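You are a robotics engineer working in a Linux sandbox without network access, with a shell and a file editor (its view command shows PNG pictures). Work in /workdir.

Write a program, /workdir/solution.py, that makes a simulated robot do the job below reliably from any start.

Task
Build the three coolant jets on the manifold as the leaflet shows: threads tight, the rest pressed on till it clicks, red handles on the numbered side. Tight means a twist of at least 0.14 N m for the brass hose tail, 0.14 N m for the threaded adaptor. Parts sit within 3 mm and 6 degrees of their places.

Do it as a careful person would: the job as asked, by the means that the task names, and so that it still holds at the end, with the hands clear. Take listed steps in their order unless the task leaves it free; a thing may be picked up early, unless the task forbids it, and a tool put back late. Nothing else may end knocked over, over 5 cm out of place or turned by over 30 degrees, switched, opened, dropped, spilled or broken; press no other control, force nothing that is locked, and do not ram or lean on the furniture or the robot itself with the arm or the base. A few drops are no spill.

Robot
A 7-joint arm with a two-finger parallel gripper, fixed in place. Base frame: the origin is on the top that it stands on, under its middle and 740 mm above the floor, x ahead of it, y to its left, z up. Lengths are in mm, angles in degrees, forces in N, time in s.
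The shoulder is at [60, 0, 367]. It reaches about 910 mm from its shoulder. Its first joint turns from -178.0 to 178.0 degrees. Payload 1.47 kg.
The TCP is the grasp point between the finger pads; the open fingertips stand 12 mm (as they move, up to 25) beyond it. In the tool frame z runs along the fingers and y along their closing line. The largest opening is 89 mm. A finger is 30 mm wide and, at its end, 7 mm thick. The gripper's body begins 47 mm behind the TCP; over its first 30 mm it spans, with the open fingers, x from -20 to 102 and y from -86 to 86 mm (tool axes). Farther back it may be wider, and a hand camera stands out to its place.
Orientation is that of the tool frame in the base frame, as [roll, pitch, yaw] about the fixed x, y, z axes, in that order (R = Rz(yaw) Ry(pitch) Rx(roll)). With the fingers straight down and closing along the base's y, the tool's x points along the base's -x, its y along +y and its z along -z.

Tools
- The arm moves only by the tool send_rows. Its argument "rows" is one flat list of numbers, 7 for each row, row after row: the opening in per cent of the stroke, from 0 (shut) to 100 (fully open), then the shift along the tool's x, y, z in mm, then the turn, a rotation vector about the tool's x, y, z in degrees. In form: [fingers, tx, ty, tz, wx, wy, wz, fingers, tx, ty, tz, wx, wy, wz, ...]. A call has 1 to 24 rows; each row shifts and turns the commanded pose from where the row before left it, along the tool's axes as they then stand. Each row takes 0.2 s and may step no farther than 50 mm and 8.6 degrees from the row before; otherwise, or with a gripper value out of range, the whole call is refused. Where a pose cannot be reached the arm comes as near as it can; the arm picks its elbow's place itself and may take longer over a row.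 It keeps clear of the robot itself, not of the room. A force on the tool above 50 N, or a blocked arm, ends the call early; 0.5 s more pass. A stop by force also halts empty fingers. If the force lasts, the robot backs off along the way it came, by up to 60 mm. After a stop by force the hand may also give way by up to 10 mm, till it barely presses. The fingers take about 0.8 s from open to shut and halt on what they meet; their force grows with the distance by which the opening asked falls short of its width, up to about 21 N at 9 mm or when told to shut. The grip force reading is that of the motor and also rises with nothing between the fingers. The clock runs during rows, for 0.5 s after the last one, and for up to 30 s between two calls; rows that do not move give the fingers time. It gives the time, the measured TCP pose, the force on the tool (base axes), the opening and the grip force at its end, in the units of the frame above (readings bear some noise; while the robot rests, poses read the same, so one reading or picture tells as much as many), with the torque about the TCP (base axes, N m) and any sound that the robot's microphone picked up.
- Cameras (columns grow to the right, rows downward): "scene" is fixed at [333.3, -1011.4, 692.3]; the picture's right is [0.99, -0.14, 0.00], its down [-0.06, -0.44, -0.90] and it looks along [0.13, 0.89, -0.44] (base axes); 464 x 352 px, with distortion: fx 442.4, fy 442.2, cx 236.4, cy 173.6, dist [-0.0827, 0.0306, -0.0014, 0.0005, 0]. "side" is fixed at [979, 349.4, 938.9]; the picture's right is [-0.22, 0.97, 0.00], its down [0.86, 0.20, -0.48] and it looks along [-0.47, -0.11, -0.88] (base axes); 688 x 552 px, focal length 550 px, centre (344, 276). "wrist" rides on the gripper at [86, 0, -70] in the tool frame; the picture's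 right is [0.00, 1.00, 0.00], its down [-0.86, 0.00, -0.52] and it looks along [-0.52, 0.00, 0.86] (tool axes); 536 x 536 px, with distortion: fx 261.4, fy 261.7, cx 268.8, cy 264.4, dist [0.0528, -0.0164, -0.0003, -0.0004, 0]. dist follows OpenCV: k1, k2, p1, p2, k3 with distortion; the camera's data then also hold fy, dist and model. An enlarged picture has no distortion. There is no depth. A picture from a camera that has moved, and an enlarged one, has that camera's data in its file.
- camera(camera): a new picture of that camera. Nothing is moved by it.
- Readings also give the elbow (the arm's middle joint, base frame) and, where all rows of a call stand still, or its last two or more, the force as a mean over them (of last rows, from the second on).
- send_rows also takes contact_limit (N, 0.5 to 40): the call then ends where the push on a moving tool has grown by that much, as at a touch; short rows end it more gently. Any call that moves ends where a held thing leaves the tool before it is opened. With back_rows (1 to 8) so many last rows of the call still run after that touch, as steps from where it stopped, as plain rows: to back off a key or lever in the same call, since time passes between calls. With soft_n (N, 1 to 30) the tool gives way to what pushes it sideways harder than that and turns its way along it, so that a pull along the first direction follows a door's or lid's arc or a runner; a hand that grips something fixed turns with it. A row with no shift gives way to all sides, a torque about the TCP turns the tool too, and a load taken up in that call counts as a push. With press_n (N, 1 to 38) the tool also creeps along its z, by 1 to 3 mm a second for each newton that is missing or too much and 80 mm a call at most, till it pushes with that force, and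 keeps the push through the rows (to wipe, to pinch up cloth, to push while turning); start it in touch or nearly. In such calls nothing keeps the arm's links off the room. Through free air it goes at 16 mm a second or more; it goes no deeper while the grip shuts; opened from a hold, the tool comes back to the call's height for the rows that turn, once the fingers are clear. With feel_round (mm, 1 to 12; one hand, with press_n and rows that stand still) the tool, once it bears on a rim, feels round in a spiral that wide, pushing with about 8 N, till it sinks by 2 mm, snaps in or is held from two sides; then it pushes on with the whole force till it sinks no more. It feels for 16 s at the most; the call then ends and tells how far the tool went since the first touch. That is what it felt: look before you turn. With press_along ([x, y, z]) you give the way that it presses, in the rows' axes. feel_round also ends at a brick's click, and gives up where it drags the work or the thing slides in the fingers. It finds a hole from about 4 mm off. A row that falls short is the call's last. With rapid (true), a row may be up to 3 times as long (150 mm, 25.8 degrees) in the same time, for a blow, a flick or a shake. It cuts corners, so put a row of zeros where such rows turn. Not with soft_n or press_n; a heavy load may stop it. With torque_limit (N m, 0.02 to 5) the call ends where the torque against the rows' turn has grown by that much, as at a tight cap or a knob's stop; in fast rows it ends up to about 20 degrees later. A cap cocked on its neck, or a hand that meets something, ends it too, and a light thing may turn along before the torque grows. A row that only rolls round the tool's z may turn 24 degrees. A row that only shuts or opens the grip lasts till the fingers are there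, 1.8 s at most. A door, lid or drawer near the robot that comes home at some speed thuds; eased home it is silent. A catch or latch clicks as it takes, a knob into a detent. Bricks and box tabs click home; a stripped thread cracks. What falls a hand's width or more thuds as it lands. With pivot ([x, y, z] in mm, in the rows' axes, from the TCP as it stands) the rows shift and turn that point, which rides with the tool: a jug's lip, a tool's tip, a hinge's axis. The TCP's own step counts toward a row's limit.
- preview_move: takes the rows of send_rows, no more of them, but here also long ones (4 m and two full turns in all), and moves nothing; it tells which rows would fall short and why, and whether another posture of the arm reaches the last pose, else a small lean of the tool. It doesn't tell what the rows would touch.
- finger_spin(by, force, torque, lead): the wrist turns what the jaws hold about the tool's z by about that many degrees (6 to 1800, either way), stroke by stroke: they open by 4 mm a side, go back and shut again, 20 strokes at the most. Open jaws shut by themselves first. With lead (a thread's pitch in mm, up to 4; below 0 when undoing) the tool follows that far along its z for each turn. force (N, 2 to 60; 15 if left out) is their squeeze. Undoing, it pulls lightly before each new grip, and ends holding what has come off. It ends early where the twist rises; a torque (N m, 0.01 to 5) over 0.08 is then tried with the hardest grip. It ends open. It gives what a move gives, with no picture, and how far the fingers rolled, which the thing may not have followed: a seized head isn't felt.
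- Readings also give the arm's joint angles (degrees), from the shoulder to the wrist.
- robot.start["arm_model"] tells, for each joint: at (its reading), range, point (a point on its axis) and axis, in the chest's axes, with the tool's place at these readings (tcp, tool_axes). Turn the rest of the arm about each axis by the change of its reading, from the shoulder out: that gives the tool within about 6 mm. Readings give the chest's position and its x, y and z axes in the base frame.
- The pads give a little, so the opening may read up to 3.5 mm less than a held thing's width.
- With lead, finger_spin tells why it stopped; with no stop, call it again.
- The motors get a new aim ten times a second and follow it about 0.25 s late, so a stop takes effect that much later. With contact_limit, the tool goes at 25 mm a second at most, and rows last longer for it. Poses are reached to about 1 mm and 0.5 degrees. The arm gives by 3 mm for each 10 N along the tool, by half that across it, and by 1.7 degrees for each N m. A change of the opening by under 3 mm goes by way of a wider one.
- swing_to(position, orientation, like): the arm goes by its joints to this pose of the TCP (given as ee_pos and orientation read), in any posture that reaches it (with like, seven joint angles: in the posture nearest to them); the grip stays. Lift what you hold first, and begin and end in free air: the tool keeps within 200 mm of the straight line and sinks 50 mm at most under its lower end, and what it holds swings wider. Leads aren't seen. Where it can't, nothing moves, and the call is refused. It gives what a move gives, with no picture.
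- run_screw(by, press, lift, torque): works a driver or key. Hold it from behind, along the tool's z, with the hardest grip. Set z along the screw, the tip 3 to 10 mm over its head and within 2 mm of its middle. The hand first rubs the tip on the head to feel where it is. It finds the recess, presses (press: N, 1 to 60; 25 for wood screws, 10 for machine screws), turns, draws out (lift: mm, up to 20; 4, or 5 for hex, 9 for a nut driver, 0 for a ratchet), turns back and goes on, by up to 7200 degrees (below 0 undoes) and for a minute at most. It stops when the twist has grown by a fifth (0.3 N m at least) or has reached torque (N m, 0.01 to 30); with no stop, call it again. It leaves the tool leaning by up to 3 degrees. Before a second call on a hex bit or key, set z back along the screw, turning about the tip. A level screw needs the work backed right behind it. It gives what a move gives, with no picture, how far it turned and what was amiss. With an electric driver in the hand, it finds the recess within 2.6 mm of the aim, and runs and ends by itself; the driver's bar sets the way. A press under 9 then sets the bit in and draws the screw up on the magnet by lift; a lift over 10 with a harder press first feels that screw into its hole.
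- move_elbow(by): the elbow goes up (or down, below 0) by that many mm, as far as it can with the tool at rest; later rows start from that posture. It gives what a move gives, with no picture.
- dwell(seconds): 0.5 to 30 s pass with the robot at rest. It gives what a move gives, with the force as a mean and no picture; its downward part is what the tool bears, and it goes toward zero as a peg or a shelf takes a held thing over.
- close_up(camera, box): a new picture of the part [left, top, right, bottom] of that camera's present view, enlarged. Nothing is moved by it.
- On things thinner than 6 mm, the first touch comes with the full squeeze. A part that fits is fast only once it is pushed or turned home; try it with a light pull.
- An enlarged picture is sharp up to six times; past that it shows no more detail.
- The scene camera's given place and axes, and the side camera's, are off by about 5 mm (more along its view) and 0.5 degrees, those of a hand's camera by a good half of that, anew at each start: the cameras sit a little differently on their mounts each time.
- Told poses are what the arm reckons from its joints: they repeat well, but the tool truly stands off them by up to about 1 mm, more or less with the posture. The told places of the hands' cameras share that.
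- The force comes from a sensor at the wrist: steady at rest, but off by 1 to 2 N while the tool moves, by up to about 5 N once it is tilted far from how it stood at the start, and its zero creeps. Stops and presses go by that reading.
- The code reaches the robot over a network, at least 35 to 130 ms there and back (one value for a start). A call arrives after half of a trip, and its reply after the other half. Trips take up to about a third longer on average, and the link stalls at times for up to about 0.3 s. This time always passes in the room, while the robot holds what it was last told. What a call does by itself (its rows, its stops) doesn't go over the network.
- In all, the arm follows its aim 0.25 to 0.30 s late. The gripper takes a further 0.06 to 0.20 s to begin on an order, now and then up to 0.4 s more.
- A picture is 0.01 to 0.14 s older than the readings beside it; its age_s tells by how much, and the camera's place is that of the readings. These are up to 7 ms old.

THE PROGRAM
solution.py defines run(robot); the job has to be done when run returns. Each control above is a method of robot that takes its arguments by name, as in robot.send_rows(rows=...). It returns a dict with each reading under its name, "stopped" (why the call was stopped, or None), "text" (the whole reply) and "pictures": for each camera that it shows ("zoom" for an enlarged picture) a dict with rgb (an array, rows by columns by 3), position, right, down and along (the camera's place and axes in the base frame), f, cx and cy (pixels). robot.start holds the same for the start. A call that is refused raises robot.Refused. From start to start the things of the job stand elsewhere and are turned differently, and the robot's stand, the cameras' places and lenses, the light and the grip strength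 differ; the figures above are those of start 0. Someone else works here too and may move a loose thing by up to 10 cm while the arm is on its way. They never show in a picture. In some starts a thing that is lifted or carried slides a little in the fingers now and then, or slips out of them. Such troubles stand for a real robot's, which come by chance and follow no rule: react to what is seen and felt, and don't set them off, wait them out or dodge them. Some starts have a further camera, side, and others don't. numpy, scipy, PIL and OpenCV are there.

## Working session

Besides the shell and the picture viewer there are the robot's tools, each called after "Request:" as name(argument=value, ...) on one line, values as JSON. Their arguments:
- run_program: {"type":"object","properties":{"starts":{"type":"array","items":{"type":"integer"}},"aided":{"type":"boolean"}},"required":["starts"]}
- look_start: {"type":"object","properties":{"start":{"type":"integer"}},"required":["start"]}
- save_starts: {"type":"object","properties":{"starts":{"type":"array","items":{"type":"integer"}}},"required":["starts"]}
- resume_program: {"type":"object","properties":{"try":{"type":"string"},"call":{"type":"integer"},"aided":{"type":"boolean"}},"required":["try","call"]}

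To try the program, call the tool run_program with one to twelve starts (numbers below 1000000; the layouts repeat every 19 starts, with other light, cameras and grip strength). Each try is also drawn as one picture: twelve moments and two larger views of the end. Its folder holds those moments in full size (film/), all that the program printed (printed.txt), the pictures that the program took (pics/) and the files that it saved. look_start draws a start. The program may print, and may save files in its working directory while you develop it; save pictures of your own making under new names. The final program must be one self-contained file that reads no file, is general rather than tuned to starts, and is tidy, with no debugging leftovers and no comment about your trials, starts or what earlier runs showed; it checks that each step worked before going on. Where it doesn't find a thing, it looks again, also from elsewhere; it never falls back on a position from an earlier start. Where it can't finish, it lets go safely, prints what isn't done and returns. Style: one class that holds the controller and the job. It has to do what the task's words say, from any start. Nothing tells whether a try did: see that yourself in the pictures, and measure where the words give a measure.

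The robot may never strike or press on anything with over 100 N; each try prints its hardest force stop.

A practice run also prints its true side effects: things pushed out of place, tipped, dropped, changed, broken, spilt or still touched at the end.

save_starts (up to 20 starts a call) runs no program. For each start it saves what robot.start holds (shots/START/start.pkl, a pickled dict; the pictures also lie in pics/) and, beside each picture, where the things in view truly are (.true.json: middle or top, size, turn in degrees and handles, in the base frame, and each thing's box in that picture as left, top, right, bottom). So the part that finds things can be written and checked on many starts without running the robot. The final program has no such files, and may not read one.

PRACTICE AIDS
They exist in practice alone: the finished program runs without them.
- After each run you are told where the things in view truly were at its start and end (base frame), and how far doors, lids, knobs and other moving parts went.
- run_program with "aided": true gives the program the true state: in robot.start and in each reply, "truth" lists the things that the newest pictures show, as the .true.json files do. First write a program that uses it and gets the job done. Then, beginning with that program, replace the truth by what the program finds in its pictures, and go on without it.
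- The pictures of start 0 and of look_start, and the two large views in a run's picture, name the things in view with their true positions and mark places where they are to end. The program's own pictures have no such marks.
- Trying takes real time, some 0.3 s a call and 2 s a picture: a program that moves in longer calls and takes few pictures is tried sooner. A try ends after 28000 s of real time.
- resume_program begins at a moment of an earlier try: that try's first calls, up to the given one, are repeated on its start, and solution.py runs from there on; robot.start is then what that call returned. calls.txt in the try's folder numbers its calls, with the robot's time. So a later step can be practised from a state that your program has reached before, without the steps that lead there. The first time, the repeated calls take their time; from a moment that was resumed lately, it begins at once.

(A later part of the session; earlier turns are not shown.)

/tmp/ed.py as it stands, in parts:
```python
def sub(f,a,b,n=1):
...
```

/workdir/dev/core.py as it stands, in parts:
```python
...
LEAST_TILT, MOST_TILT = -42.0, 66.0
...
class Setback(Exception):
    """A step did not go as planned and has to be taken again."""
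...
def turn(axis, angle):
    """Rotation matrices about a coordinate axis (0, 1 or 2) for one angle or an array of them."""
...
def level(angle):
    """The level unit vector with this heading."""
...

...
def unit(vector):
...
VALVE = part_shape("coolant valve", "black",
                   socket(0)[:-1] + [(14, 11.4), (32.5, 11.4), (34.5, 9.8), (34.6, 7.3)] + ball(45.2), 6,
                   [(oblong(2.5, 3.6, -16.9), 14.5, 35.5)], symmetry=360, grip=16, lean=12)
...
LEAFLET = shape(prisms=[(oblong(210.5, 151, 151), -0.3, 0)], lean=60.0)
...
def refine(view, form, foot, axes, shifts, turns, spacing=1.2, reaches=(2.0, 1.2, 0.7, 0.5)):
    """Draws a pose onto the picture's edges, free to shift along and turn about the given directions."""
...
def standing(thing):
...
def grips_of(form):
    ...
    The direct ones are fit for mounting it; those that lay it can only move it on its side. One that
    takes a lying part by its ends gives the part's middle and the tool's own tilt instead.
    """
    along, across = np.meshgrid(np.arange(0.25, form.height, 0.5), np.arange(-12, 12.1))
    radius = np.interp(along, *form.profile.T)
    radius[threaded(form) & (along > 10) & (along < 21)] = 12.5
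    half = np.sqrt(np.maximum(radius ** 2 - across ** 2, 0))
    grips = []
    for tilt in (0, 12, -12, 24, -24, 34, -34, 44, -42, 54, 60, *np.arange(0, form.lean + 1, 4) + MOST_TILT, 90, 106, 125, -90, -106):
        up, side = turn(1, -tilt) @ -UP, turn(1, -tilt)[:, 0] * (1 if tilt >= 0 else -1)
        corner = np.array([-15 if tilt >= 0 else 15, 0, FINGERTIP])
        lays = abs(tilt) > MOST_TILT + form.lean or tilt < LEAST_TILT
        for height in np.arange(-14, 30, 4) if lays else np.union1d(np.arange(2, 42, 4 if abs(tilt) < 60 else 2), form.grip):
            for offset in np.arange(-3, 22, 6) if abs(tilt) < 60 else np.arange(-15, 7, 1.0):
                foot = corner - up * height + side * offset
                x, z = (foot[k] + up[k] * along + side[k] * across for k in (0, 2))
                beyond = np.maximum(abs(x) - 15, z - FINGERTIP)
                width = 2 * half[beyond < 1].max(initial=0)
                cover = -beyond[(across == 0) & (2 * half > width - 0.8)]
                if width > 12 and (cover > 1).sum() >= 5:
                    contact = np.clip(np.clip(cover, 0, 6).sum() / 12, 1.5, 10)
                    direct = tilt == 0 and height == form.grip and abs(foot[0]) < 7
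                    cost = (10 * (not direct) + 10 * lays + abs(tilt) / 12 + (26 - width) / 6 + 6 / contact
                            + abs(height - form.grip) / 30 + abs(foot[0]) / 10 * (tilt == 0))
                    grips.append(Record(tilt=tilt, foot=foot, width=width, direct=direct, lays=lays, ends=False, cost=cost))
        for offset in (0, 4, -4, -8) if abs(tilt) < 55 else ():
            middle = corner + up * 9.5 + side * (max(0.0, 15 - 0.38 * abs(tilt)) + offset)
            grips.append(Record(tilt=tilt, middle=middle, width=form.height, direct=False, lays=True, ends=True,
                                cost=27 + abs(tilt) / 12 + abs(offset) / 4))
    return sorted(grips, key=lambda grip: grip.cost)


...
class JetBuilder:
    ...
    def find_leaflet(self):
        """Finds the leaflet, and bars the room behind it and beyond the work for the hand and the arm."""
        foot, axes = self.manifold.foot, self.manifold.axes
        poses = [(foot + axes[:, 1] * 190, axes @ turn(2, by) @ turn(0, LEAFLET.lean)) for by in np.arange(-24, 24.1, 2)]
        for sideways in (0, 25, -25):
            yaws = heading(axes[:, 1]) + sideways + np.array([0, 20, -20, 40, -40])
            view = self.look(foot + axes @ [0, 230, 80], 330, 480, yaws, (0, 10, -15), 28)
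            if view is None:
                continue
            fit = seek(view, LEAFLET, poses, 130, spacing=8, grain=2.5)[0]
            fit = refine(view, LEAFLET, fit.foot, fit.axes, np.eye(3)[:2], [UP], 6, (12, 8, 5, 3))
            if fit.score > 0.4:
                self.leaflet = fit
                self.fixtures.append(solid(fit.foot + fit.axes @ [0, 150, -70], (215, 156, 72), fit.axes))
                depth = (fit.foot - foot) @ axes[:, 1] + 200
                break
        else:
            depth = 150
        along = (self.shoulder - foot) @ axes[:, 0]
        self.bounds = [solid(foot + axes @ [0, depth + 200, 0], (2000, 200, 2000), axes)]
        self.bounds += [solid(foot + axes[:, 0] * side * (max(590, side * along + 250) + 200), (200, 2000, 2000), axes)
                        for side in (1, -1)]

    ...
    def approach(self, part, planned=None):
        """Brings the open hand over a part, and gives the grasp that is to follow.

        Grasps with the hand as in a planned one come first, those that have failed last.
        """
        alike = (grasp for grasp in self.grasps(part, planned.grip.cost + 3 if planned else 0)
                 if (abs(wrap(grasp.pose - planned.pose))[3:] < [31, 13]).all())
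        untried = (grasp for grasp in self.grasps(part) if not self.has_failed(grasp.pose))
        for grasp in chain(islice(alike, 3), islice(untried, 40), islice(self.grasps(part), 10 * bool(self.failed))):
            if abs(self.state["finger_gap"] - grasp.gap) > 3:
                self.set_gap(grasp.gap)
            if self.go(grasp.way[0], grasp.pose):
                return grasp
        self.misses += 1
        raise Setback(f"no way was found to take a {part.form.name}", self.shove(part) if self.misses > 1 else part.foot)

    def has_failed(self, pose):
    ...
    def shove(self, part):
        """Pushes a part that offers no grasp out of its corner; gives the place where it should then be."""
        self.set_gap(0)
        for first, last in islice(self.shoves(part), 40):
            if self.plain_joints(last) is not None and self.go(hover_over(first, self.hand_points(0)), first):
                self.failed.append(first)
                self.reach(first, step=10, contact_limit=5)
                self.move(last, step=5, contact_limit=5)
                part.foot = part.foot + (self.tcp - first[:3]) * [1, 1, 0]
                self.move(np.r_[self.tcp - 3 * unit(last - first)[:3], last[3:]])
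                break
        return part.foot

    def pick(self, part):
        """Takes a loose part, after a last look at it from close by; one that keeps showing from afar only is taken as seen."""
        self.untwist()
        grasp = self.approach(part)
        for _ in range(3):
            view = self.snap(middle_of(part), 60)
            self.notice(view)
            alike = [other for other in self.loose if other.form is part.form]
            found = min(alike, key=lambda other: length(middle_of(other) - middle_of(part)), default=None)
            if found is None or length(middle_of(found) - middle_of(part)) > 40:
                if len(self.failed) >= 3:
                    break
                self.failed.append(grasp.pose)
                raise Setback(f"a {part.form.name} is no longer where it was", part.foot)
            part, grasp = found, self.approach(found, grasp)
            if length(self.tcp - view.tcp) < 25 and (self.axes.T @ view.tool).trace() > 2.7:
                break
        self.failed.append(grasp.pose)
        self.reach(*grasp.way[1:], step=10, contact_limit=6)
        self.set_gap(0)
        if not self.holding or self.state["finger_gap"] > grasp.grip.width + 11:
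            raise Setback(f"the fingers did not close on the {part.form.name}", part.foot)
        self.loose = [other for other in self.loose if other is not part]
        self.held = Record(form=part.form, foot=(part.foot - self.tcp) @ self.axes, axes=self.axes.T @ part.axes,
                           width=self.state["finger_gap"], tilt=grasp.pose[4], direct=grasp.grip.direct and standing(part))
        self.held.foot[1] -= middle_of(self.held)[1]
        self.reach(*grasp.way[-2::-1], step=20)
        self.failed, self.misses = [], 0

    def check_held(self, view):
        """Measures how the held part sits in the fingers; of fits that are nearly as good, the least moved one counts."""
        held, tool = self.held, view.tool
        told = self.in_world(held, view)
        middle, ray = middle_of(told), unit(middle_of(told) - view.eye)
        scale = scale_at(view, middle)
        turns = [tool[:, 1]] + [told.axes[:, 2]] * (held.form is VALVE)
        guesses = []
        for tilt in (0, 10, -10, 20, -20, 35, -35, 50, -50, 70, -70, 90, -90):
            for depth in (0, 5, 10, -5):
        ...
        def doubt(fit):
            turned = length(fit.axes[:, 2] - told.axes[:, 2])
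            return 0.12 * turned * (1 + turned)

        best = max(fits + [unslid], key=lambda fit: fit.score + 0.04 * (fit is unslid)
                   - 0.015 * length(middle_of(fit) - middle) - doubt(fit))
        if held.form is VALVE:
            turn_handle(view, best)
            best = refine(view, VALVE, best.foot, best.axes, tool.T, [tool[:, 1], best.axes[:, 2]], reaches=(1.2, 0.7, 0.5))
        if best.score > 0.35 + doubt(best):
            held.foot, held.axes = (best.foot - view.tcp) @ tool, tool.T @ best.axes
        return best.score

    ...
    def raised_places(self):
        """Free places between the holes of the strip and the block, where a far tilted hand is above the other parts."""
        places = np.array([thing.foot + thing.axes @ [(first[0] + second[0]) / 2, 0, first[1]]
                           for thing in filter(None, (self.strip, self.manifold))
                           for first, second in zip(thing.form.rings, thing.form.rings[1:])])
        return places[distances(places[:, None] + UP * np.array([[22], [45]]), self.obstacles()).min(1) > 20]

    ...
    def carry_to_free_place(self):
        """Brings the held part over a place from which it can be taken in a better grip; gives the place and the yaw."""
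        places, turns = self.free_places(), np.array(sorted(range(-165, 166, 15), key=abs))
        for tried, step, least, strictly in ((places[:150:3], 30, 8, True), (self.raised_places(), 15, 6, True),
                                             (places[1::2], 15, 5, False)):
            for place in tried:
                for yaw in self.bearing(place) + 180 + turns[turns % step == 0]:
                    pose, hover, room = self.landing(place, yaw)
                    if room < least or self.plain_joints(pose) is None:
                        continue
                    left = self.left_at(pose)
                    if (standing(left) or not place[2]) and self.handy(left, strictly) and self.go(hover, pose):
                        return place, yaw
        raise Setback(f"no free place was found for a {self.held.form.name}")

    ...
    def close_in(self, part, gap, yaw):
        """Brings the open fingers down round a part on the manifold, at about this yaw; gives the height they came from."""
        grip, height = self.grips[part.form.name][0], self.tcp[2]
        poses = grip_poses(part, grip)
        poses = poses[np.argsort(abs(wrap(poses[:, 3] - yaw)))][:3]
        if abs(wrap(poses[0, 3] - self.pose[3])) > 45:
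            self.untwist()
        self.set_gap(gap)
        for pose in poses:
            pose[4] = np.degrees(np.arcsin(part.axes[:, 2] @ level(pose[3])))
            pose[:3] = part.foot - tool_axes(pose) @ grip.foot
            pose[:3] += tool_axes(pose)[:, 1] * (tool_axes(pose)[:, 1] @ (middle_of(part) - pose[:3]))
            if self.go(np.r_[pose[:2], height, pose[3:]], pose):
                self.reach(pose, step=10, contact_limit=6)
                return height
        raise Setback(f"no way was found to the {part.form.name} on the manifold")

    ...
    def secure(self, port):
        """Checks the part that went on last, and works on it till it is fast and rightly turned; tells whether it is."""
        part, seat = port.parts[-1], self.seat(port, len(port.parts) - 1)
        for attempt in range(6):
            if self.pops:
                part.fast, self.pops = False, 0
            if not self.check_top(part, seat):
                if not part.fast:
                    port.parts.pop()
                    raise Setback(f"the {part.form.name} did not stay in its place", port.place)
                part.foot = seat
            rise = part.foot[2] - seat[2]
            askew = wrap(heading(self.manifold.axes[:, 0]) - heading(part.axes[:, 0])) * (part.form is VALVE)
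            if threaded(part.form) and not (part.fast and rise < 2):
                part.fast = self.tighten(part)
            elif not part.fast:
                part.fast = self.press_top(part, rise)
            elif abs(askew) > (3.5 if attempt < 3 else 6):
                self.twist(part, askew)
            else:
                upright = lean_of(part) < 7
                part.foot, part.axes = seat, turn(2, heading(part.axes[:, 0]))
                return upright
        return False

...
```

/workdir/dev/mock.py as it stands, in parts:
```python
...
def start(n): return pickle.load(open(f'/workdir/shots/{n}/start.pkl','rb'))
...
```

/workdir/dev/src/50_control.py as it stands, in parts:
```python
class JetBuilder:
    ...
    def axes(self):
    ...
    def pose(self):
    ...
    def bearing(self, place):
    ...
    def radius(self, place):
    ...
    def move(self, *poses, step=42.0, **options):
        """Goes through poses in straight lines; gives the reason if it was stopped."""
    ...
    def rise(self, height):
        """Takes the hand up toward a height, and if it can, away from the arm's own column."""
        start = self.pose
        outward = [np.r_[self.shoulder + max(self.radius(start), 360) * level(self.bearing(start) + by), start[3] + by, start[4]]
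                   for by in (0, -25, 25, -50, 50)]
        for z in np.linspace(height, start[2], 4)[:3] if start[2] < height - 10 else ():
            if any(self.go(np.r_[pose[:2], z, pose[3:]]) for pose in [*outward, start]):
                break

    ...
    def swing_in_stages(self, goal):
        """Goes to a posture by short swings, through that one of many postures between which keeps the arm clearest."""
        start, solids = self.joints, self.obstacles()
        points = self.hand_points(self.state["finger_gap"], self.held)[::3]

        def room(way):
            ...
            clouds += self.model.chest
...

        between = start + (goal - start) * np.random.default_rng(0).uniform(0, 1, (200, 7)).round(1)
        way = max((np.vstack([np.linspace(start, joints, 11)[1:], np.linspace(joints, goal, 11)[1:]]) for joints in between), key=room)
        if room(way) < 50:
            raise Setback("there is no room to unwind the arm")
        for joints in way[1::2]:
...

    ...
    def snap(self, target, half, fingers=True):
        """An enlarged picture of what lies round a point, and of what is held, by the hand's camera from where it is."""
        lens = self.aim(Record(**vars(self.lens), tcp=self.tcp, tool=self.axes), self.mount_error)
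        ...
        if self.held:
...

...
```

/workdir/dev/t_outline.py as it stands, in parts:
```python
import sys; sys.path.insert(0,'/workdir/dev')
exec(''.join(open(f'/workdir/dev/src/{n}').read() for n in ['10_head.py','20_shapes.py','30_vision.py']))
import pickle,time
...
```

```bash
cd /workdir/dev; cat > /tmp/e5.py <<'E'
import sys; sys.path.insert(0,'/tmp')
from ed import *
S='/workdir/dev/src/'; J=S+'70_job.py'; C=S+'50_control.py'; A=S+'40_arm.py'; V=S+'60_survey.py'
sub(A,'''    for tilt in (0, 12, -12, 24, -24, 34, -34, 44, -42, 54, 60, *np.arange(0, form.lean + 1, 4) + MOST_TILT, 90, 106, 125, -90, -106):
''','''    leaning = MOST_TILT + np.arange(0, form.lean + 1, 4)
    for tilt in (0, 12, -12, 24, -24, 34, -34, 44, -42, 54, 60, *leaning, 90, 106, 125, -90, -106):
''')
sub(A,'''        for height in np.arange(-14, 30, 4) if lays else np.union1d(np.arange(2, 42, 4 if abs(tilt) < 60 else 2), form.grip):
''','''        heights = np.union1d(np.arange(2, 42, 4 if abs(tilt) < 60 else 2), form.grip)
        for height in np.arange(-14, 30, 4) if lays else heights:
''')
sub(A,'''                    grips.append(Record(tilt=tilt, foot=foot, width=width, direct=direct, lays=lays, ends=False, cost=cost))
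''','''                    grips.append(Record(tilt=tilt, foot=foot, width=width, direct=direct, lays=lays, ends=False,
                                        cost=cost))
''')
sub(C,'''        start = self.pose
        outward = [np.r_[self.shoulder + max(self.radius(start), 360) * level(self.bearing(start) + by), start[3] + by, start[4]]
''','''        start, radius = self.pose, max(self.radius(self.tcp), 360)
        outward = [np.r_[self.shoulder + radius * level(self.bearing(start) + by), start[3] + by, start[4]]
''')
sub(C,'''        way = max((np.vstack([np.linspace(start, joints, 11)[1:], np.linspace(joints, goal, 11)[1:]]) for joints in between), key=room)
''','''        way = max((np.vstack([np.linspace(start, joints, 11)[1:], np.linspace(joints, goal, 11)[1:]])
                   for joints in between), key=room)
''')
sub(C,'''"""Goes to a posture by short swings, through that one of many postures between which keeps the arm clearest."""''','''"""Goes to a posture by short swings, on the clearest of many ways there."""''')
sub(C,'''"""An enlarged picture of what lies round a point, and of what is held, by the hand's camera from where it is."""''','''"""An enlarged picture by the hand's camera of what lies round a point, and of what is held."""''')
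sub(V,'''        poses = [(foot + axes[:, 1] * 190, axes @ turn(2, by) @ turn(0, LEAFLET.lean)) for by in np.arange(-24, 24.1, 2)]''','''        poses = [(foot + axes[:, 1] * 190, axes @ turn(2, by) @ turn(0, LEAFLET.lean)) for by in range(-24, 25, 2)]''')
sub(J,'''        raise Setback(f"no way was found to take a {part.form.name}", self.shove(part) if self.misses > 1 else part.foot)
''','''        if self.misses > 1:
            self.shove(part)
        raise Setback(f"no way was found to take a {part.form.name}", part.foot)
''')
sub(J,'''"""Pushes a part that offers no grasp out of its corner; gives the place where it should then be."""''','''"""Pushes a part that offers no grasp out of its corner."""''')
sub(J,'''                self.move(np.r_[self.tcp - 3 * unit(last - first)[:3], last[3:]])
                break
        return part.foot
''','''                self.move(np.r_[self.tcp - 3 * unit(last - first)[:3], last[3:]])
                break
''')
sub(J,'''"""Takes a loose part, after a last look at it from close by; one that keeps showing from afar only is taken as seen."""''','''"""Takes a loose part after a last look from close by; one that only shows from afar is taken as seen."""''')
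sub(J,'''                           width=self.state["finger_gap"], tilt=grasp.pose[4], direct=grasp.grip.direct and standing(part))''','''                           width=self.state["finger_gap"], tilt=grasp.pose[4],
                           direct=grasp.grip.direct and standing(part))''')
sub(J,'''"""Measures how the held part sits in the fingers; of fits that are nearly as good, the least moved one counts."""''','''"""Measures how the held part sits in the fingers; of fits nearly as good, the least moved one counts."""''')
sub(J,'''            best = refine(view, VALVE, best.foot, best.axes, tool.T, [tool[:, 1], best.axes[:, 2]], reaches=(1.2, 0.7, 0.5))''','''            turns = [tool[:, 1], best.axes[:, 2]]
            best = refine(view, VALVE, best.foot, best.axes, tool.T, turns, reaches=(1.2, 0.7, 0.5))''')
sub(J,'''"""Free places between the holes of the strip and the block, where a far tilted hand is above the other parts."""''','''"""Free places between the holes of the strip and the block, where a far tilted hand clears other parts."""''')
sub(J,'''"""Brings the held part over a place from which it can be taken in a better grip; gives the place and the yaw."""''','''"""Brings the held part over a place from which it can be taken in a better grip; gives place and yaw."""''')
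sub(J,'''"""Brings the open fingers down round a part on the manifold, at about this yaw; gives the height they came from."""''','''"""Lowers the open fingers round a part on the manifold, at about this yaw; gives the height they left."""''')
sub(J,'''"""Checks the part that went on last, and works on it till it is fast and rightly turned; tells whether it is."""''','''"""Checks the part that went on last, and works till it is fast and rightly turned; tells whether it is."""''')
E
python /tmp/e5.py; sh build.sh; awk 'length>120{print FNR": "$0}' core.py; python mock.py 17 13 | cut -c1-100; python mc.py 3000:3004 | cut -c1-150; cp core.py pure_v2.py; cp core.py ../solution.py
```

```text
17 OK 13s ['POSTURE', 't valve r174 gt-24 t-24 2s', 't valve r179 gt-24 t-24 4s', 'e piece r212 gt-1
13 OK 8s ['adaptor r226 gt-12 t-12 0s', 'POSTURE', 't valve r771 gt24 t24 1s', 'e piece r223 gt-12 t
3000 L14 lant valve r498 rel100 man[ 67. -17.  48.] OK0 3s ['r503 gt0 t0', 'r437 gt78 t-15', ''] ['lie', 0]
3001 L6 low nozzle r447 rel-48 man[ 49. -58.   9.] OK2 2s ['', '', 'r620 gt-90 t16', '', 'r618 gt94 t-12', ''] ['shove[180.   0.] t-15 0s', 'lie', 0]
3002 L8 hose piece r422 rel31 man[10. 70. 13.] OK0 2s ['r400 gt54 t-36', ''] [0]
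3003 L18 low nozzle r455 rel-5 man[ 31. -62.   9.] OK2 4s ['', '', 'r625 gt94 t-12', ''] ['shove[190.   0.] t-30 3s', 0]
```

Request:
run_program(starts=[300,301,302,303,304,305,306,307,308,309,310,311])

```text
start 300: the program ran to its end; ended at 1959 s after 1129 calls; force stops 0; side effects: none; picture: runs/041_start300/film.png
truly, at the start (base frame, mm): brass hose tail middle [169.0, -255.0, 23.0], turned 34.0 degrees; threaded adaptor middle [525.0, -134.0, 24.0], turned -111.0 degrees; threaded adaptor middle [492.0, 7.0, 18.0], turned -164.0 degrees; threaded adaptor middle [738.0, -164.0, 18.0], turned -178.0 degrees; coolant valve middle [413.0, 17.0, 25.0], turned -106.0 degrees; coolant valve middle [341.0, -11.0, 25.0], turned -99.0 degrees; coolant valve middle [193.0, -198.0, 25.0], turned -53.0 degrees; long grey hose piece middle [280.0, -236.0, 26.0], turned 139.0 degrees; long grey hose piece middle [184.0, -111.0, 26.0], turned 1.0 degrees; long grey hose piece middle [491.0, -261.0, 26.0], turned -155.0 degrees; short green hose piece middle [681.0, -183.0, 16.0], turned -79.0 degrees; short green hose piece middle [583.0, -277.0, 16.0], turned -71.0 degrees; short green hose piece middle [685.0, -240.0, 16.0], turned -105.0 degrees; yellow nozzle middle [835.0, -247.0, 19.0], turned -109.0 degrees; yellow nozzle middle [686.0, -105.0, 19.0], turned 25.0 degrees; yellow nozzle middle [819.0, 50.0, 19.0], turned 4.0 degrees
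truly, at the end (base frame, mm): brass hose tail middle [340.0, -100.0, 49.0], turned 127.0 degrees; threaded adaptor middle [480.0, -100.0, 44.0], turned 24.0 degrees; threaded adaptor middle [410.0, -100.0, 44.0], turned -98.0 degrees; threaded adaptor middle [550.0, -100.0, 44.0], turned -99.0 degrees; coolant valve middle [480.0, -104.0, 76.0], turned 0.0 degrees; coolant valve middle [410.0, -104.0, 76.0], turned 1.0 degrees; coolant valve middle [550.0, -104.0, 76.0], turned -1.0 degrees; long grey hose piece middle [480.0, -100.0, 116.0], turned 94.0 degrees; long grey hose piece middle [550.0, -100.0, 116.0], turned -34.0 degrees; long grey hose piece middle [410.0, -100.0, 116.0], turned 145.0 degrees; short green hose piece middle [480.0, -100.0, 147.0], turned -139.0 degrees; short green hose piece middle [410.0, -100.0, 147.0], turned -130.0 degrees; short green hose piece middle [550.0, -100.0, 147.0], turned -179.0 degrees; yellow nozzle middle [550.0, -100.0, 172.0], turned -133.0 degrees; yellow nozzle middle [410.0, -100.0, 170.0], turned -51.0 degrees; yellow nozzle middle [480.0, -100.0, 171.0], turned 110.0 degrees
Trying again, as the short green hose piece slipped out of the fingers.
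Trying again, as no short green hose piece could be taken in a grip fit for mounting.
Trying again, as no short green hose piece could be taken in a grip fit for mounting.
Trying again, as no short green hose piece could be taken in a grip fit for mounting.
Trying again, as the short green hose piece slipped out of the fingers.
Trying again, as the place chosen for a part does not suit.
Trying again, as the yellow nozzle slipped out of the fingers.
Trying again, as the yellow nozzle slipped out of the fingers.
The three jets are built.

start 301: the program ran to its end; ended at 1359 s after 645 calls; force stops 0; side effects: none; picture: runs/041_start301/film.png
truly, at the start (base frame, mm): brass hose tail middle [463.0, -84.0, 23.0], turned 109.0 degrees; threaded adaptor middle [385.0, -131.0, 18.0], turned 113.0 degrees; threaded adaptor middle [661.0, -286.0, 18.0], turned 107.0 degrees; threaded adaptor middle [249.0, -197.0, 18.0], turned -31.0 degrees; coolant valve middle [535.0, -383.0, 25.0], turned 68.0 degrees; coolant valve middle [163.0, -197.0, 25.0], turned -65.0 degrees; coolant valve middle [41.0, -313.0, 25.0], turned 113.0 degrees; long grey hose piece middle [549.0, -100.0, 26.0], turned -99.0 degrees; long grey hose piece middle [301.0, -362.0, 26.0], turned 154.0 degrees; long grey hose piece middle [64.0, -218.0, 26.0], turned -165.0 degrees; short green hose piece middle [418.0, -361.0, 16.0], turned -71.0 degrees; short green hose piece middle [605.0, -142.0, 16.0], turned -53.0 degrees; short green hose piece middle [701.0, -363.0, 16.0], turned 26.0 degrees; yellow nozzle middle [699.0, -119.0, 19.0], turned 94.0 degrees; yellow nozzle middle [754.0, -353.0, 19.0], turned -39.0 degrees; yellow nozzle middle [815.0, -82.0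, 19.0], turned 18.0 degrees
truly, at the end (base frame, mm): brass hose tail middle [340.0, -200.0, 49.0], turned 131.0 degrees; threaded adaptor middle [410.0, -200.0, 44.0], turned -111.0 degrees; threaded adaptor middle [480.0, -200.0, 44.0], turned 166.0 degrees; threaded adaptor middle [550.0, -200.0, 44.0], turned 9.0 degrees; coolant valve middle [410.0, -204.0, 76.0], turned -1.0 degrees; coolant valve middle [480.0, -205.0, 76.0], turned -2.0 degrees; coolant valve middle [550.0, -205.0, 76.0], turned 1.0 degrees; long grey hose piece middle [410.0, -200.0, 116.0], turned -174.0 degrees; long grey hose piece middle [480.0, -200.0, 116.0], turned 124.0 degrees; long grey hose piece middle [550.0, -200.0, 116.0], turned -171.0 degrees; short green hose piece middle [410.0, -200.0, 147.0], turned -101.0 degrees; short green hose piece middle [480.0, -200.0, 147.0], turned -54.0 degrees; short green hose piece middle [550.0, -200.0, 147.0], turned -54.0 degrees; yellow nozzle middle [410.0, -200.0, 171.0], turned 19.0 degrees; yellow nozzle middle [480.0, -200.0, 171.0], turned -103.0 degrees; yellow nozzle middle [550.0, -200.0, 171.0], turned -63.0 degrees
Trying again, as the long grey hose piece slipped out of the fingers.
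The three jets are built.

start 302: the program ran to its end; ended at 1213 s after 683 calls; force stops 0; side effects: none; picture: runs/041_start302/film.png
truly, at the start (base frame, mm): brass hose tail middle [343.0, -183.0, 23.0], turned 84.0 degrees; threaded adaptor middle [728.0, -71.0, 18.0], turned -4.0 degrees; threaded adaptor middle [498.0, -182.0, 18.0], turned 106.0 degrees; threaded adaptor middle [405.0, -172.0, 18.0], turned 40.0 degrees; coolant valve middle [272.0, -167.0, 25.0], turned -80.0 degrees; coolant valve middle [207.0, -91.0, 25.0], turned -55.0 degrees; coolant valve middle [190.0, 120.0, 25.0], turned 7.0 degrees; long grey hose piece middle [215.0, 16.0, 26.0], turned -42.0 degrees; long grey hose piece middle [271.0, -25.0, 26.0], turned -157.0 degrees; long grey hose piece middle [129.0, -174.0, 26.0], turned -16.0 degrees; short green hose piece middle [776.0, -175.0, 16.0], turned -102.0 degrees; short green hose piece middle [506.0, 99.0, 16.0], turned -81.0 degrees; short green hose piece middle [821.0, 34.0, 16.0], turned -2.0 degrees; yellow nozzle middle [649.0, -51.0, 19.0], turned 152.0 degrees; yellow nozzle middle [647.0, 4.0, 19.0], turned 161.0 degrees; yellow nozzle middle [649.0, -108.0, 19.0], turned 43.0 degrees
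truly, at the end (base frame, mm): brass hose tail middle [340.0, 0.0, 49.0], turned -139.0 degrees; threaded adaptor middle [550.0, 0.0, 44.0], turned 97.0 degrees; threaded adaptor middle [480.0, 0.0, 44.0], turned 157.0 degrees; threaded adaptor middle [410.0, 0.0, 44.0], turned 95.0 degrees; coolant valve middle [410.0, -4.0, 76.0], turned 0.0 degrees; coolant valve middle [480.0, -4.0, 76.0], turned -1.0 degrees; coolant valve middle [550.0, -4.0, 76.0], turned 0.0 degrees; long grey hose piece middle [480.0, 0.0, 116.0], turned -96.0 degrees; long grey hose piece middle [410.0, 0.0, 116.0], turned 135.0 degrees; long grey hose piece middle [550.0, 0.0, 116.0], turned -24.0 degrees; short green hose piece middle [550.0, 0.0, 147.0], turned -171.0 degrees; short green hose piece middle [410.0, 0.0, 147.0], turned 174.0 degrees; short green hose piece middle [480.0, 0.0, 147.0], turned -86.0 degrees; yellow nozzle middle [480.0, 0.0, 171.0], turned 107.0 degrees; yellow nozzle middle [410.0, 0.0, 171.0], turned 117.0 degrees; yellow nozzle middle [550.0, 0.0, 172.0], turned -32.0 degrees
The three jets are built.

start 303: the program ran to its end; ended at 1514 s after 908 calls; force stops 0; side effects: none; picture: runs/041_start303/film.png
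truly, at the start (base frame, mm): brass hose tail middle [303.0, 233.0, 23.0], turned -19.0 degrees; threaded adaptor middle [346.0, 198.0, 18.0], turned -132.0 degrees; threaded adaptor middle [671.0, 224.0, 18.0], turned 160.0 degrees; threaded adaptor middle [778.0, 417.0, 18.0], turned -178.0 degrees; coolant valve middle [413.0, -13.0, 25.0], turned -161.0 degrees; coolant valve middle [210.0, 107.0, 25.0], turned 68.0 degrees; coolant valve middle [183.0, -161.0, 25.0], turned -149.0 degrees; long grey hose piece middle [326.0, -10.0, 26.0], turned 82.0 degrees; long grey hose piece middle [201.0, 0.0, 26.0], turned 113.0 degrees; long grey hose piece middle [252.0, 154.0, 26.0], turned -160.0 degrees; short green hose piece middle [631.0, 578.0, 16.0], turned -153.0 degrees; short green hose piece middle [634.0, 188.0, 16.0], turned 76.0 degrees; short green hose piece middle [572.0, 104.0, 16.0], turned -132.0 degrees; yellow nozzle middle [551.0, 496.0, 19.0], turned -50.0 degrees; yellow nozzle middle [578.0, 360.0, 19.0], turned 11.0 degrees; yellow nozzle middle [637.0, 274.0, 19.0], turned 51.0 degrees
truly, at the end (base frame, mm): brass hose tail middle [346.0, 134.0, 49.0], turned 66.0 degrees; threaded adaptor middle [396.0, 184.0, 44.0], turned 9.0 degrees; threaded adaptor middle [445.0, 233.0, 44.0], turned -113.0 degrees; threaded adaptor middle [495.0, 283.0, 44.0], turned -112.0 degrees; coolant valve middle [419.0, 138.0, 14.0], turned 137.0 degrees; coolant valve middle [449.0, 230.0, 76.0], turned 46.0 degrees; coolant valve middle [498.0, 280.0, 76.0], turned 47.0 degrees; long grey hose piece middle [445.0, 233.0, 116.0], turned 37.0 degrees; long grey hose piece middle [495.0, 283.0, 116.0], turned 71.0 degrees; long grey hose piece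 middle [394.0, 106.0, 13.0], turned 135.0 degrees; short green hose piece middle [495.0, 283.0, 147.0], turned -168.0 degrees; short green hose piece middle [445.0, 233.0, 147.0], turned 17.0 degrees; short green hose piece middle [373.0, 84.0, 13.0], turned -44.0 degrees; yellow nozzle middle [555.0, 521.0, 19.0], turned -63.0 degrees; yellow nozzle middle [578.0, 360.0, 19.0], turned 11.0 degrees; yellow nozzle middle [637.0, 274.0, 19.0], turned 51.0 degrees
Trying again, as the long grey hose piece slipped out of the fingers.
Trying again, as the long grey hose piece slipped out of the fingers.
Trying again, as the short green hose piece slipped out of the fingers.
Trying again, as the short green hose piece did not stay in its place.
Trying again, as the short green hose piece slipped out of the fingers.
Not done: the short green hose piece at port 3, and all that follows.

start 304: the program ran to its end; ended at 1105 s after 655 calls; force stops 0; side effects: none; picture: runs/041_start304/film.png
truly, at the start (base frame, mm): brass hose tail middle [272.0, 298.0, 23.0], turned -43.0 degrees; threaded adaptor middle [488.0, 112.0, 18.0], turned 27.0 degrees; threaded adaptor middle [224.0, -17.0, 18.0], turned 42.0 degrees; threaded adaptor middle [722.0, 423.0, 18.0], turned -60.0 degrees; coolant valve middle [372.0, 303.0, 25.0], turned 23.0 degrees; coolant valve middle [243.0, 76.0, 25.0], turned 172.0 degrees; coolant valve middle [357.0, 38.0, 25.0], turned 20.0 degrees; long grey hose piece middle [248.0, 228.0, 26.0], turned -33.0 degrees; long grey hose piece middle [164.0, -104.0, 26.0], turned -154.0 degrees; long grey hose piece middle [282.0, 21.0, 26.0], turned -132.0 degrees; short green hose piece middle [564.0, 328.0, 16.0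], turned 102.0 degrees; short green hose piece middle [585.0, 448.0, 16.0], turned -13.0 degrees; short green hose piece middle [547.0, 551.0, 16.0], turned 122.0 degrees; yellow nozzle middle [506.0, 402.0, 19.0], turned 159.0 degrees; yellow nozzle middle [646.0, 463.0, 19.0], turned -15.0 degrees; yellow nozzle middle [671.0, 292.0, 19.0], turned 113.0 degrees
truly, at the end (base frame, mm): brass hose tail middle [311.0, 170.0, 49.0], turned 13.0 degrees; threaded adaptor middle [361.0, 219.0, 44.0], turned 135.0 degrees; threaded adaptor middle [410.0, 269.0, 44.0], turned 136.0 degrees; threaded adaptor middle [460.0, 318.0, 44.0], turned 12.0 degrees; coolant valve middle [364.0, 216.0, 76.0], turned 45.0 degrees; coolant valve middle [463.0, 315.0, 76.0], turned 44.0 degrees; coolant valve middle [413.0, 266.0, 76.0], turned 45.0 degrees; long grey hose piece middle [361.0, 219.0, 116.0], turned -107.0 degrees; long grey hose piece middle [460.0, 318.0, 116.0], turned -179.0 degrees; long grey hose piece middle [410.0, 269.0, 116.0], turned -171.0 degrees; short green hose piece middle [361.0, 219.0, 147.0], turned 27.0 degrees; short green hose piece middle [410.0, 269.0, 147.0], turned -87.0 degrees; short green hose piece middle [460.0, 318.0, 147.0], turned 35.0 degrees; yellow nozzle middle [460.0, 318.0, 170.0], turned 69.0 degrees; yellow nozzle middle [410.0, 269.0, 171.0], turned -96.0 degrees; yellow nozzle middle [361.0, 219.0, 170.0], turned 53.0 degrees
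The three jets are built.

start 305: the program ran to its end; ended at 1053 s after 578 calls; force stops 0; side effects: none; picture: runs/041_start305/film.png
truly, at the start (base frame, mm): brass hose tail middle [337.0, -35.0, 23.0], turned 7.0 degrees; threaded adaptor middle [604.0, 75.0, 18.0], turned 88.0 degrees; threaded adaptor middle [341.0, 76.0, 24.0], turned 0.0 degrees; threaded adaptor middle [706.0, 326.0, 18.0], turned -155.0 degrees; coolant valve middle [371.0, 260.0, 25.0], turned -90.0 degrees; coolant valve middle [261.0, 33.0, 25.0], turned 167.0 degrees; coolant valve middle [228.0, -179.0, 25.0], turned -124.0 degrees; long grey hose piece middle [382.0, 25.0, 26.0], turned -51.0 degrees; long grey hose piece middle [390.0, -58.0, 26.0], turned -69.0 degrees; long grey hose piece middle [439.0, -20.0, 26.0], turned -83.0 degrees; short green hose piece middle [653.0, 282.0, 16.0], turned 22.0 degrees; short green hose piece middle [411.0, 215.0, 16.0], turned 166.0 degrees; short green hose piece middle [492.0, 381.0, 16.0], turned 18.0 degrees; yellow nozzle middle [632.0, 205.0, 19.0], turned -168.0 degrees; yellow nozzle middle [755.0, 228.0, 19.0], turned 12.0 degrees; yellow nozzle middle [556.0, 450.0, 19.0], turned 88.0 degrees
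truly, at the end (base frame, mm): brass hose tail middle [382.0, 99.0, 49.0], turned 122.0 degrees; threaded adaptor middle [481.0, 198.0, 44.0], turned -178.0 degrees; threaded adaptor middle [431.0, 149.0, 44.0], turned 62.0 degrees; threaded adaptor middle [530.0, 248.0, 44.0], turned -59.0 degrees; coolant valve middle [434.0, 146.0, 76.0], turned 46.0 degrees; coolant valve middle [484.0, 195.0, 76.0], turned 45.0 degrees; coolant valve middle [533.0, 244.0, 76.0], turned 44.0 degrees; long grey hose piece middle [431.0, 149.0, 116.0], turned -66.0 degrees; long grey hose piece middle [530.0, 248.0, 116.0], turned -99.0 degrees; long grey hose piece middle [481.0, 198.0, 116.0], turned -112.0 degrees; short green hose piece middle [530.0, 248.0, 147.0], turned -38.0 degrees; short green hose piece middle [431.0, 149.0, 147.0], turned 166.0 degrees; short green hose piece middle [481.0, 198.0, 147.0], turned -57.0 degrees; yellow nozzle middle [431.0, 149.0, 172.0], turned 117.0 degrees; yellow nozzle middle [530.0, 248.0, 170.0], turned -47.0 degrees; yellow nozzle middle [481.0, 198.0, 171.0], turned 13.0 degrees
The three jets are built.

start 306: the program ran to its end; ended at 1043 s after 601 calls; force stops 0; side effects: none; picture: runs/041_start306/film.png
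truly, at the start (base frame, mm): brass hose tail middle [193.0, -214.0, 23.0], turned 1.0 degrees; threaded adaptor middle [509.0, -118.0, 18.0], turned 103.0 degrees; threaded adaptor middle [508.0, -365.0, 18.0], turned -146.0 degrees; threaded adaptor middle [719.0, -146.0, 18.0], turned -22.0 degrees; coolant valve middle [174.0, -155.0, 25.0], turned 124.0 degrees; coolant valve middle [182.0, -312.0, 25.0], turned -164.0 degrees; coolant valve middle [277.0, -359.0, 25.0], turned 21.0 degrees; long grey hose piece middle [423.0, -249.0, 26.0], turned 138.0 degrees; long grey hose piece middle [372.0, -365.0, 26.0], turned 126.0 degrees; long grey hose piece middle [272.0, -213.0, 26.0], turned -4.0 degrees; short green hose piece middle [365.0, -114.0, 16.0], turned -37.0 degrees; short green hose piece middle [663.0, -162.0, 16.0], turned -24.0 degrees; short green hose piece middle [775.0, -55.0, 16.0], turned 65.0 degrees; yellow nozzle middle [686.0, -245.0, 19.0], turned 165.0 degrees; yellow nozzle middle [457.0, -113.0, 19.0], turned -60.0 degrees; yellow nozzle middle [596.0, -264.0, 19.0], turned 127.0 degrees
truly, at the end (base frame, mm): brass hose tail middle [340.0, -200.0, 49.0], turned 69.0 degrees; threaded adaptor middle [410.0, -200.0, 44.0], turned 130.0 degrees; threaded adaptor middle [480.0, -200.0, 44.0], turned -50.0 degrees; threaded adaptor middle [550.0, -200.0, 44.0], turned 8.0 degrees; coolant valve middle [480.0, -204.0, 76.0], turned 0.0 degrees; coolant valve middle [550.0, -204.0, 76.0], turned 0.0 degrees; coolant valve middle [410.0, -204.0, 76.0], turned 0.0 degrees; long grey hose piece middle [480.0, -200.0, 116.0], turned 144.0 degrees; long grey hose piece middle [550.0, -200.0, 116.0], turned 97.0 degrees; long grey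 hose piece middle [410.0, -200.0, 116.0], turned -50.0 degrees; short green hose piece middle [410.0, -200.0, 147.0], turned -97.0 degrees; short green hose piece middle [480.0, -200.0, 147.0], turned -99.0 degrees; short green hose piece middle [550.0, -200.0, 147.0], turned -10.0 degrees; yellow nozzle middle [550.0, -200.0, 171.0], turned 84.0 degrees; yellow nozzle middle [410.0, -200.0, 171.0], turned -135.0 degrees; yellow nozzle middle [480.0, -200.0, 171.0], turned 95.0 degrees
Trying again, as the coolant valve slipped out of the fingers.
The three jets are built.

start 307: the program ran to its end; ended at 1094 s after 611 calls; force stops 0; side effects: none; picture: runs/041_start307/film.png
truly, at the start (base frame, mm): brass hose tail middle [550.0, -365.0, 23.0], turned 64.0 degrees; threaded adaptor middle [465.0, -363.0, 18.0], turned 18.0 degrees; threaded adaptor middle [188.0, -284.0, 18.0], turned 69.0 degrees; threaded adaptor middle [394.0, -92.0, 18.0], turned -1.0 degrees; coolant valve middle [166.0, -222.0, 25.0], turned 1.0 degrees; coolant valve middle [402.0, -389.0, 25.0], turned -14.0 degrees; coolant valve middle [311.0, -115.0, 25.0], turned 76.0 degrees; long grey hose piece middle [313.0, -363.0, 26.0], turned 76.0 degrees; long grey hose piece middle [248.0, -378.0, 26.0], turned 145.0 degrees; long grey hose piece middle [90.0, -373.0, 26.0], turned 102.0 degrees; short green hose piece middle [507.0, -98.0, 16.0], turned 163.0 degrees; short green hose piece middle [726.0, -164.0, 16.0], turned -167.0 degrees; short green hose piece middle [643.0, -132.0, 16.0], turned -12.0 degrees; yellow nozzle middle [710.0, -332.0, 19.0], turned 17.0 degrees; yellow nozzle middle [811.0, -103.0, 19.0], turned 177.0 degrees;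 yellow nozzle middle [605.0, -346.0, 19.0], turned 176.0 degrees
truly, at the end (base frame, mm): brass hose tail middle [340.0, -200.0, 49.0], turned 129.0 degrees; threaded adaptor middle [480.0, -200.0, 44.0], turned 130.0 degrees; threaded adaptor middle [550.0, -200.0, 44.0], turned -169.0 degrees; threaded adaptor middle [410.0, -200.0, 44.0], turned 69.0 degrees; coolant valve middle [550.0, -205.0, 76.0], turned 2.0 degrees; coolant valve middle [480.0, -205.0, 76.0], turned -2.0 degrees; coolant valve middle [410.0, -204.0, 76.0], turned 0.0 degrees; long grey hose piece middle [410.0, -200.0, 116.0], turned 46.0 degrees; long grey hose piece middle [480.0, -200.0, 116.0], turned 115.0 degrees; long grey hose piece middle [550.0, -200.0, 116.0], turned 102.0 degrees; short green hose piece middle [410.0, -200.0, 147.0], turned 89.0 degrees; short green hose piece middle [550.0, -200.0, 147.0], turned 118.0 degrees; short green hose piece middle [480.0, -200.0, 147.0], turned -87.0 degrees; yellow nozzle middle [480.0, -200.0, 171.0], turned -51.0 degrees; yellow nozzle middle [550.0, -200.0, 170.0], turned 124.0 degrees; yellow nozzle middle [410.0, -200.0, 172.0], turned 116.0 degrees
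Trying again, as a coolant valve is no longer where it was.
Trying again, as the yellow nozzle slipped out of the fingers.
The three jets are built.

start 308: the program ran to its end; ended at 1109 s after 629 calls; force stops 0; side effects: none; picture: runs/041_start308/film.png
truly, at the start (base frame, mm): brass hose tail middle [176.0, -183.0, 23.0], turned 167.0 degrees; threaded adaptor middle [231.0, -80.0, 18.0], turned 158.0 degrees; threaded adaptor middle [124.0, -163.0, 18.0], turned -4.0 degrees; threaded adaptor middle [433.0, -11.0, 18.0], turned -142.0 degrees; coolant valve middle [366.0, -33.0, 25.0], turned -111.0 degrees; coolant valve middle [-6.0, -182.0, 25.0], turned 90.0 degrees; coolant valve middle [185.0, -300.0, 25.0], turned 161.0 degrees; long grey hose piece middle [393.0, -344.0, 26.0], turned 179.0 degrees; long grey hose piece middle [246.0, -238.0, 26.0], turned -53.0 degrees; long grey hose piece middle [265.0, -7.0, 26.0], turned -4.0 degrees; short green hose piece middle [676.0, -7.0, 16.0], turned 118.0 degrees; short green hose piece middle [605.0, -175.0, 16.0], turned -32.0 degrees; short green hose piece middle [697.0, -189.0, 16.0], turned 24.0 degrees; yellow nozzle middle [431.0, -61.0, 19.0], turned 74.0 degrees; yellow nozzle middle [658.0, -65.0, 19.0], turned -175.0 degrees; yellow nozzle middle [561.0, -53.0, 19.0], turned 25.0 degrees
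truly, at the end (base frame, mm): brass hose tail middle [290.0, -150.0, 49.0], turned -111.0 degrees; threaded adaptor middle [430.0, -150.0, 44.0], turned -107.0 degrees; threaded adaptor middle [500.0, -150.0, 44.0], turned 134.0 degrees; threaded adaptor middle [360.0, -150.0, 44.0], turned -168.0 degrees; coolant valve middle [360.0, -154.0, 76.0], turned 0.0 degrees; coolant valve middle [500.0, -155.0, 76.0], turned 0.0 degrees; coolant valve middle [430.0, -154.0, 76.0], turned 0.0 degrees; long grey hose piece middle [430.0, -150.0, 116.0], turned 135.0 degrees; long grey hose piece middle [360.0, -150.0, 116.0], turned -83.0 degrees; long grey hose piece middle [500.0, -150.0, 116.0], turned -99.0 degrees; short green hose piece middle [500.0, -150.0, 147.0], turned 88.0 degrees; short green hose piece middle [360.0, -150.0, 147.0], turned -92.0 degrees; short green hose piece middle [430.0, -150.0, 147.0], turned -52.0 degrees; yellow nozzle middle [360.0, -150.0, 171.0], turned 15.0 degrees; yellow nozzle middle [500.0, -150.0, 171.0], turned 110.0 degrees; yellow nozzle middle [430.0, -150.0, 170.0], turned -51.0 degrees
The three jets are built.

start 309: the program ran to its end; ended at 1117 s after 615 calls; force stops 0; side effects: none; picture: runs/041_start309/film.png
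truly, at the start (base frame, mm): brass hose tail middle [209.0, -180.0, 23.0], turned -61.0 degrees; threaded adaptor middle [456.0, -126.0, 18.0], turned -99.0 degrees; threaded adaptor middle [764.0, -131.0, 18.0], turned -49.0 degrees; threaded adaptor middle [517.0, -120.0, 18.0], turned -158.0 degrees; coolant valve middle [120.0, -300.0, 25.0], turned 4.0 degrees; coolant valve middle [145.0, -183.0, 25.0], turned -72.0 degrees; coolant valve middle [281.0, -364.0, 25.0], turned -84.0 degrees; long grey hose piece middle [399.0, -369.0, 26.0], turned 138.0 degrees; long grey hose piece middle [218.0, -383.0, 26.0], turned 172.0 degrees; long grey hose piece middle [335.0, -108.0, 26.0], turned -152.0 degrees; short green hose piece middle [862.0, -149.0, 16.0], turned 73.0 degrees; short green hose piece middle [635.0, -239.0, 16.0], turned -8.0 degrees; short green hose piece middle [702.0, -354.0, 16.0], turned 18.0 degrees; yellow nozzle middle [732.0, -267.0, 19.0], turned -140.0 degrees; yellow nozzle middle [528.0, -372.0, 19.0], turned 160.0 degrees; yellow nozzle middle [585.0, -108.0, 19.0], turned -171.0 degrees
truly, at the end (base frame, mm): brass hose tail middle [340.0, -200.0, 49.0], turned 11.0 degrees; threaded adaptor middle [410.0, -200.0, 44.0], turned -49.0 degrees; threaded adaptor middle [550.0, -200.0, 44.0], turned 9.0 degrees; threaded adaptor middle [480.0, -200.0, 44.0], turned -112.0 degrees; coolant valve middle [550.0, -205.0, 76.0], turned -1.0 degrees; coolant valve middle [480.0, -205.0, 76.0], turned 1.0 degrees; coolant valve middle [410.0, -204.0, 76.0], turned 1.0 degrees; long grey hose piece middle [480.0, -200.0, 116.0], turned 93.0 degrees; long grey hose piece middle [550.0, -200.0, 116.0], turned 158.0 degrees; long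 grey hose piece middle [410.0, -200.0, 116.0], turned 146.0 degrees; short green hose piece middle [550.0, -200.0, 147.0], turned 1.0 degrees; short green hose piece middle [410.0, -200.0, 147.0], turned -68.0 degrees; short green hose piece middle [480.0, -200.0, 147.0], turned -45.0 degrees; yellow nozzle middle [550.0, -200.0, 171.0], turned 155.0 degrees; yellow nozzle middle [480.0, -200.0, 171.0], turned 115.0 degrees; yellow nozzle middle [410.0, -200.0, 171.0], turned 114.0 degrees
The three jets are built.

start 310: the program ran to its end; ended at 1772 s after 807 calls; force stops 0; side effects: none; picture: runs/041_start310/film.png
truly, at the start (base frame, mm): brass hose tail middle [381.0, -21.0, 23.0], turned 2.0 degrees; threaded adaptor middle [271.0, -12.0, 18.0], turned 109.0 degrees; threaded adaptor middle [466.0, -150.0, 18.0], turned 128.0 degrees; threaded adaptor middle [281.0, -195.0, 18.0], turned -168.0 degrees; coolant valve middle [508.0, -17.0, 25.0], turned -92.0 degrees; coolant valve middle [137.0, -143.0, 25.0], turned -118.0 degrees; coolant valve middle [215.0, -223.0, 25.0], turned 20.0 degrees; long grey hose piece middle [389.0, -274.0, 26.0], turned 149.0 degrees; long grey hose piece middle [119.0, -213.0, 26.0], turned -147.0 degrees; long grey hose piece middle [217.0, -144.0, 26.0], turned 51.0 degrees; short green hose piece middle [338.0, -256.0, 16.0], turned -101.0 degrees; short green hose piece middle [663.0, -78.0, 16.0], turned 52.0 degrees; short green hose piece middle [834.0, -251.0, 16.0], turned 70.0 degrees; yellow nozzle middle [701.0, -171.0, 19.0], turned 180.0 degrees; yellow nozzle middle [603.0, -259.0, 19.0], turned -174.0 degrees; yellow nozzle middle [834.0, -78.0, 19.0], turned 148.0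 degrees
truly, at the end (base frame, mm): brass hose tail middle [340.0, -100.0, 49.0], turned 83.0 degrees; threaded adaptor middle [550.0, -100.0, 44.0], turned 144.0 degrees; threaded adaptor middle [410.0, -100.0, 44.0], turned -98.0 degrees; threaded adaptor middle [480.0, -100.0, 44.0], turned -99.0 degrees; coolant valve middle [410.0, -104.0, 76.0], turned -1.0 degrees; coolant valve middle [550.0, -105.0, 76.0], turned -1.0 degrees; coolant valve middle [480.0, -105.0, 76.0], turned -1.0 degrees; long grey hose piece middle [410.0, -100.0, 116.0], turned 103.0 degrees; long grey hose piece middle [550.0, -100.0, 116.0], turned -166.0 degrees; long grey hose piece middle [480.0, -100.0, 116.0], turned 6.0 degrees; short green hose piece middle [410.0, -100.0, 147.0], turned -132.0 degrees; short green hose piece middle [480.0, -100.0, 147.0], turned -121.0 degrees; short green hose piece middle [550.0, -100.0, 147.0], turned 25.0 degrees; yellow nozzle middle [550.0, -100.0, 171.0], turned 63.0 degrees; yellow nozzle middle [410.0, -100.0, 171.0], turned 126.0 degrees; yellow nozzle middle [480.0, -100.0, 171.0], turned 25.0 degrees
Trying again, as the short green hose piece slipped out of the fingers.
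Trying again, as the yellow nozzle slipped out of the fingers.
Trying again, as the yellow nozzle slipped out of the fingers.
Trying again, as the yellow nozzle slipped out of the fingers.
The three jets are built.

start 311: the program ran to its end; ended at 1344 s after 654 calls; force stops 0; side effects: none; picture: runs/041_start311/film.png
truly, at the start (base frame, mm): brass hose tail middle [309.0, 405.0, 23.0], turned 54.0 degrees; threaded adaptor middle [429.0, 665.0, 18.0], turned -122.0 degrees; threaded adaptor middle [419.0, 353.0, 18.0], turned 62.0 degrees; threaded adaptor middle [276.0, 611.0, 18.0], turned -98.0 degrees; coolant valve middle [347.0, 187.0, 25.0], turned -76.0 degrees; coolant valve middle [163.0, 396.0, 25.0], turned -166.0 degrees; coolant valve middle [226.0, 97.0, 25.0], turned -6.0 degrees; long grey hose piece middle [170.0, 468.0, 26.0], turned -74.0 degrees; long grey hose piece middle [408.0, 183.0, 26.0], turned 91.0 degrees; long grey hose piece middle [279.0, -22.0, 26.0], turned 168.0 degrees; short green hose piece middle [369.0, 716.0, 16.0], turned -141.0 degrees; short green hose piece middle [347.0, 620.0, 16.0], turned -68.0 degrees; short green hose piece middle [426.0, 558.0, 16.0], turned -9.0 degrees; yellow nozzle middle [161.0, 741.0, 19.0], turned 62.0 degrees; yellow nozzle middle [133.0, 534.0, 19.0], turned -108.0 degrees; yellow nozzle middle [143.0, 606.0, 19.0], turned -179.0 degrees
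truly, at the end (base frame, mm): brass hose tail middle [250.0, 290.0, 49.0], turned 161.0 degrees; threaded adaptor middle [250.0, 500.0, 44.0], turned -79.0 degrees; threaded adaptor middle [250.0, 360.0, 44.0], turned 161.0 degrees; threaded adaptor middle [250.0, 430.0, 44.0], turned -19.0 degrees; coolant valve middle [254.0, 430.0, 76.0], turned 91.0 degrees; coolant valve middle [254.0, 360.0, 76.0], turned 91.0 degrees; coolant valve middle [254.0, 500.0, 76.0], turned 91.0 degrees; long grey hose piece middle [250.0, 360.0, 116.0], turned -164.0 degrees; long grey hose piece middle [250.0, 430.0, 116.0], turned 61.0 degrees; long grey hose piece middle [250.0, 500.0, 116.0], turned 172.0 degrees; short green hose piece middle [250.0, 500.0, 147.0], turned 155.0 degrees; short green hose piece middle [250.0, 430.0, 147.0], turned -128.0 degrees; short green hose piece middle [250.0, 360.0, 147.0], turned -54.0 degrees; yellow nozzle middle [250.0, 500.0, 170.0], turned -7.0 degrees; yellow nozzle middle [250.0, 360.0, 170.0], turned 177.0 degrees; yellow nozzle middle [250.0, 430.0, 172.0], turned 107.0 degrees
Trying again, as a long grey hose piece is no longer where it was.
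Trying again, as the fingers did not close on the threaded adaptor.
The three jets are built.
```

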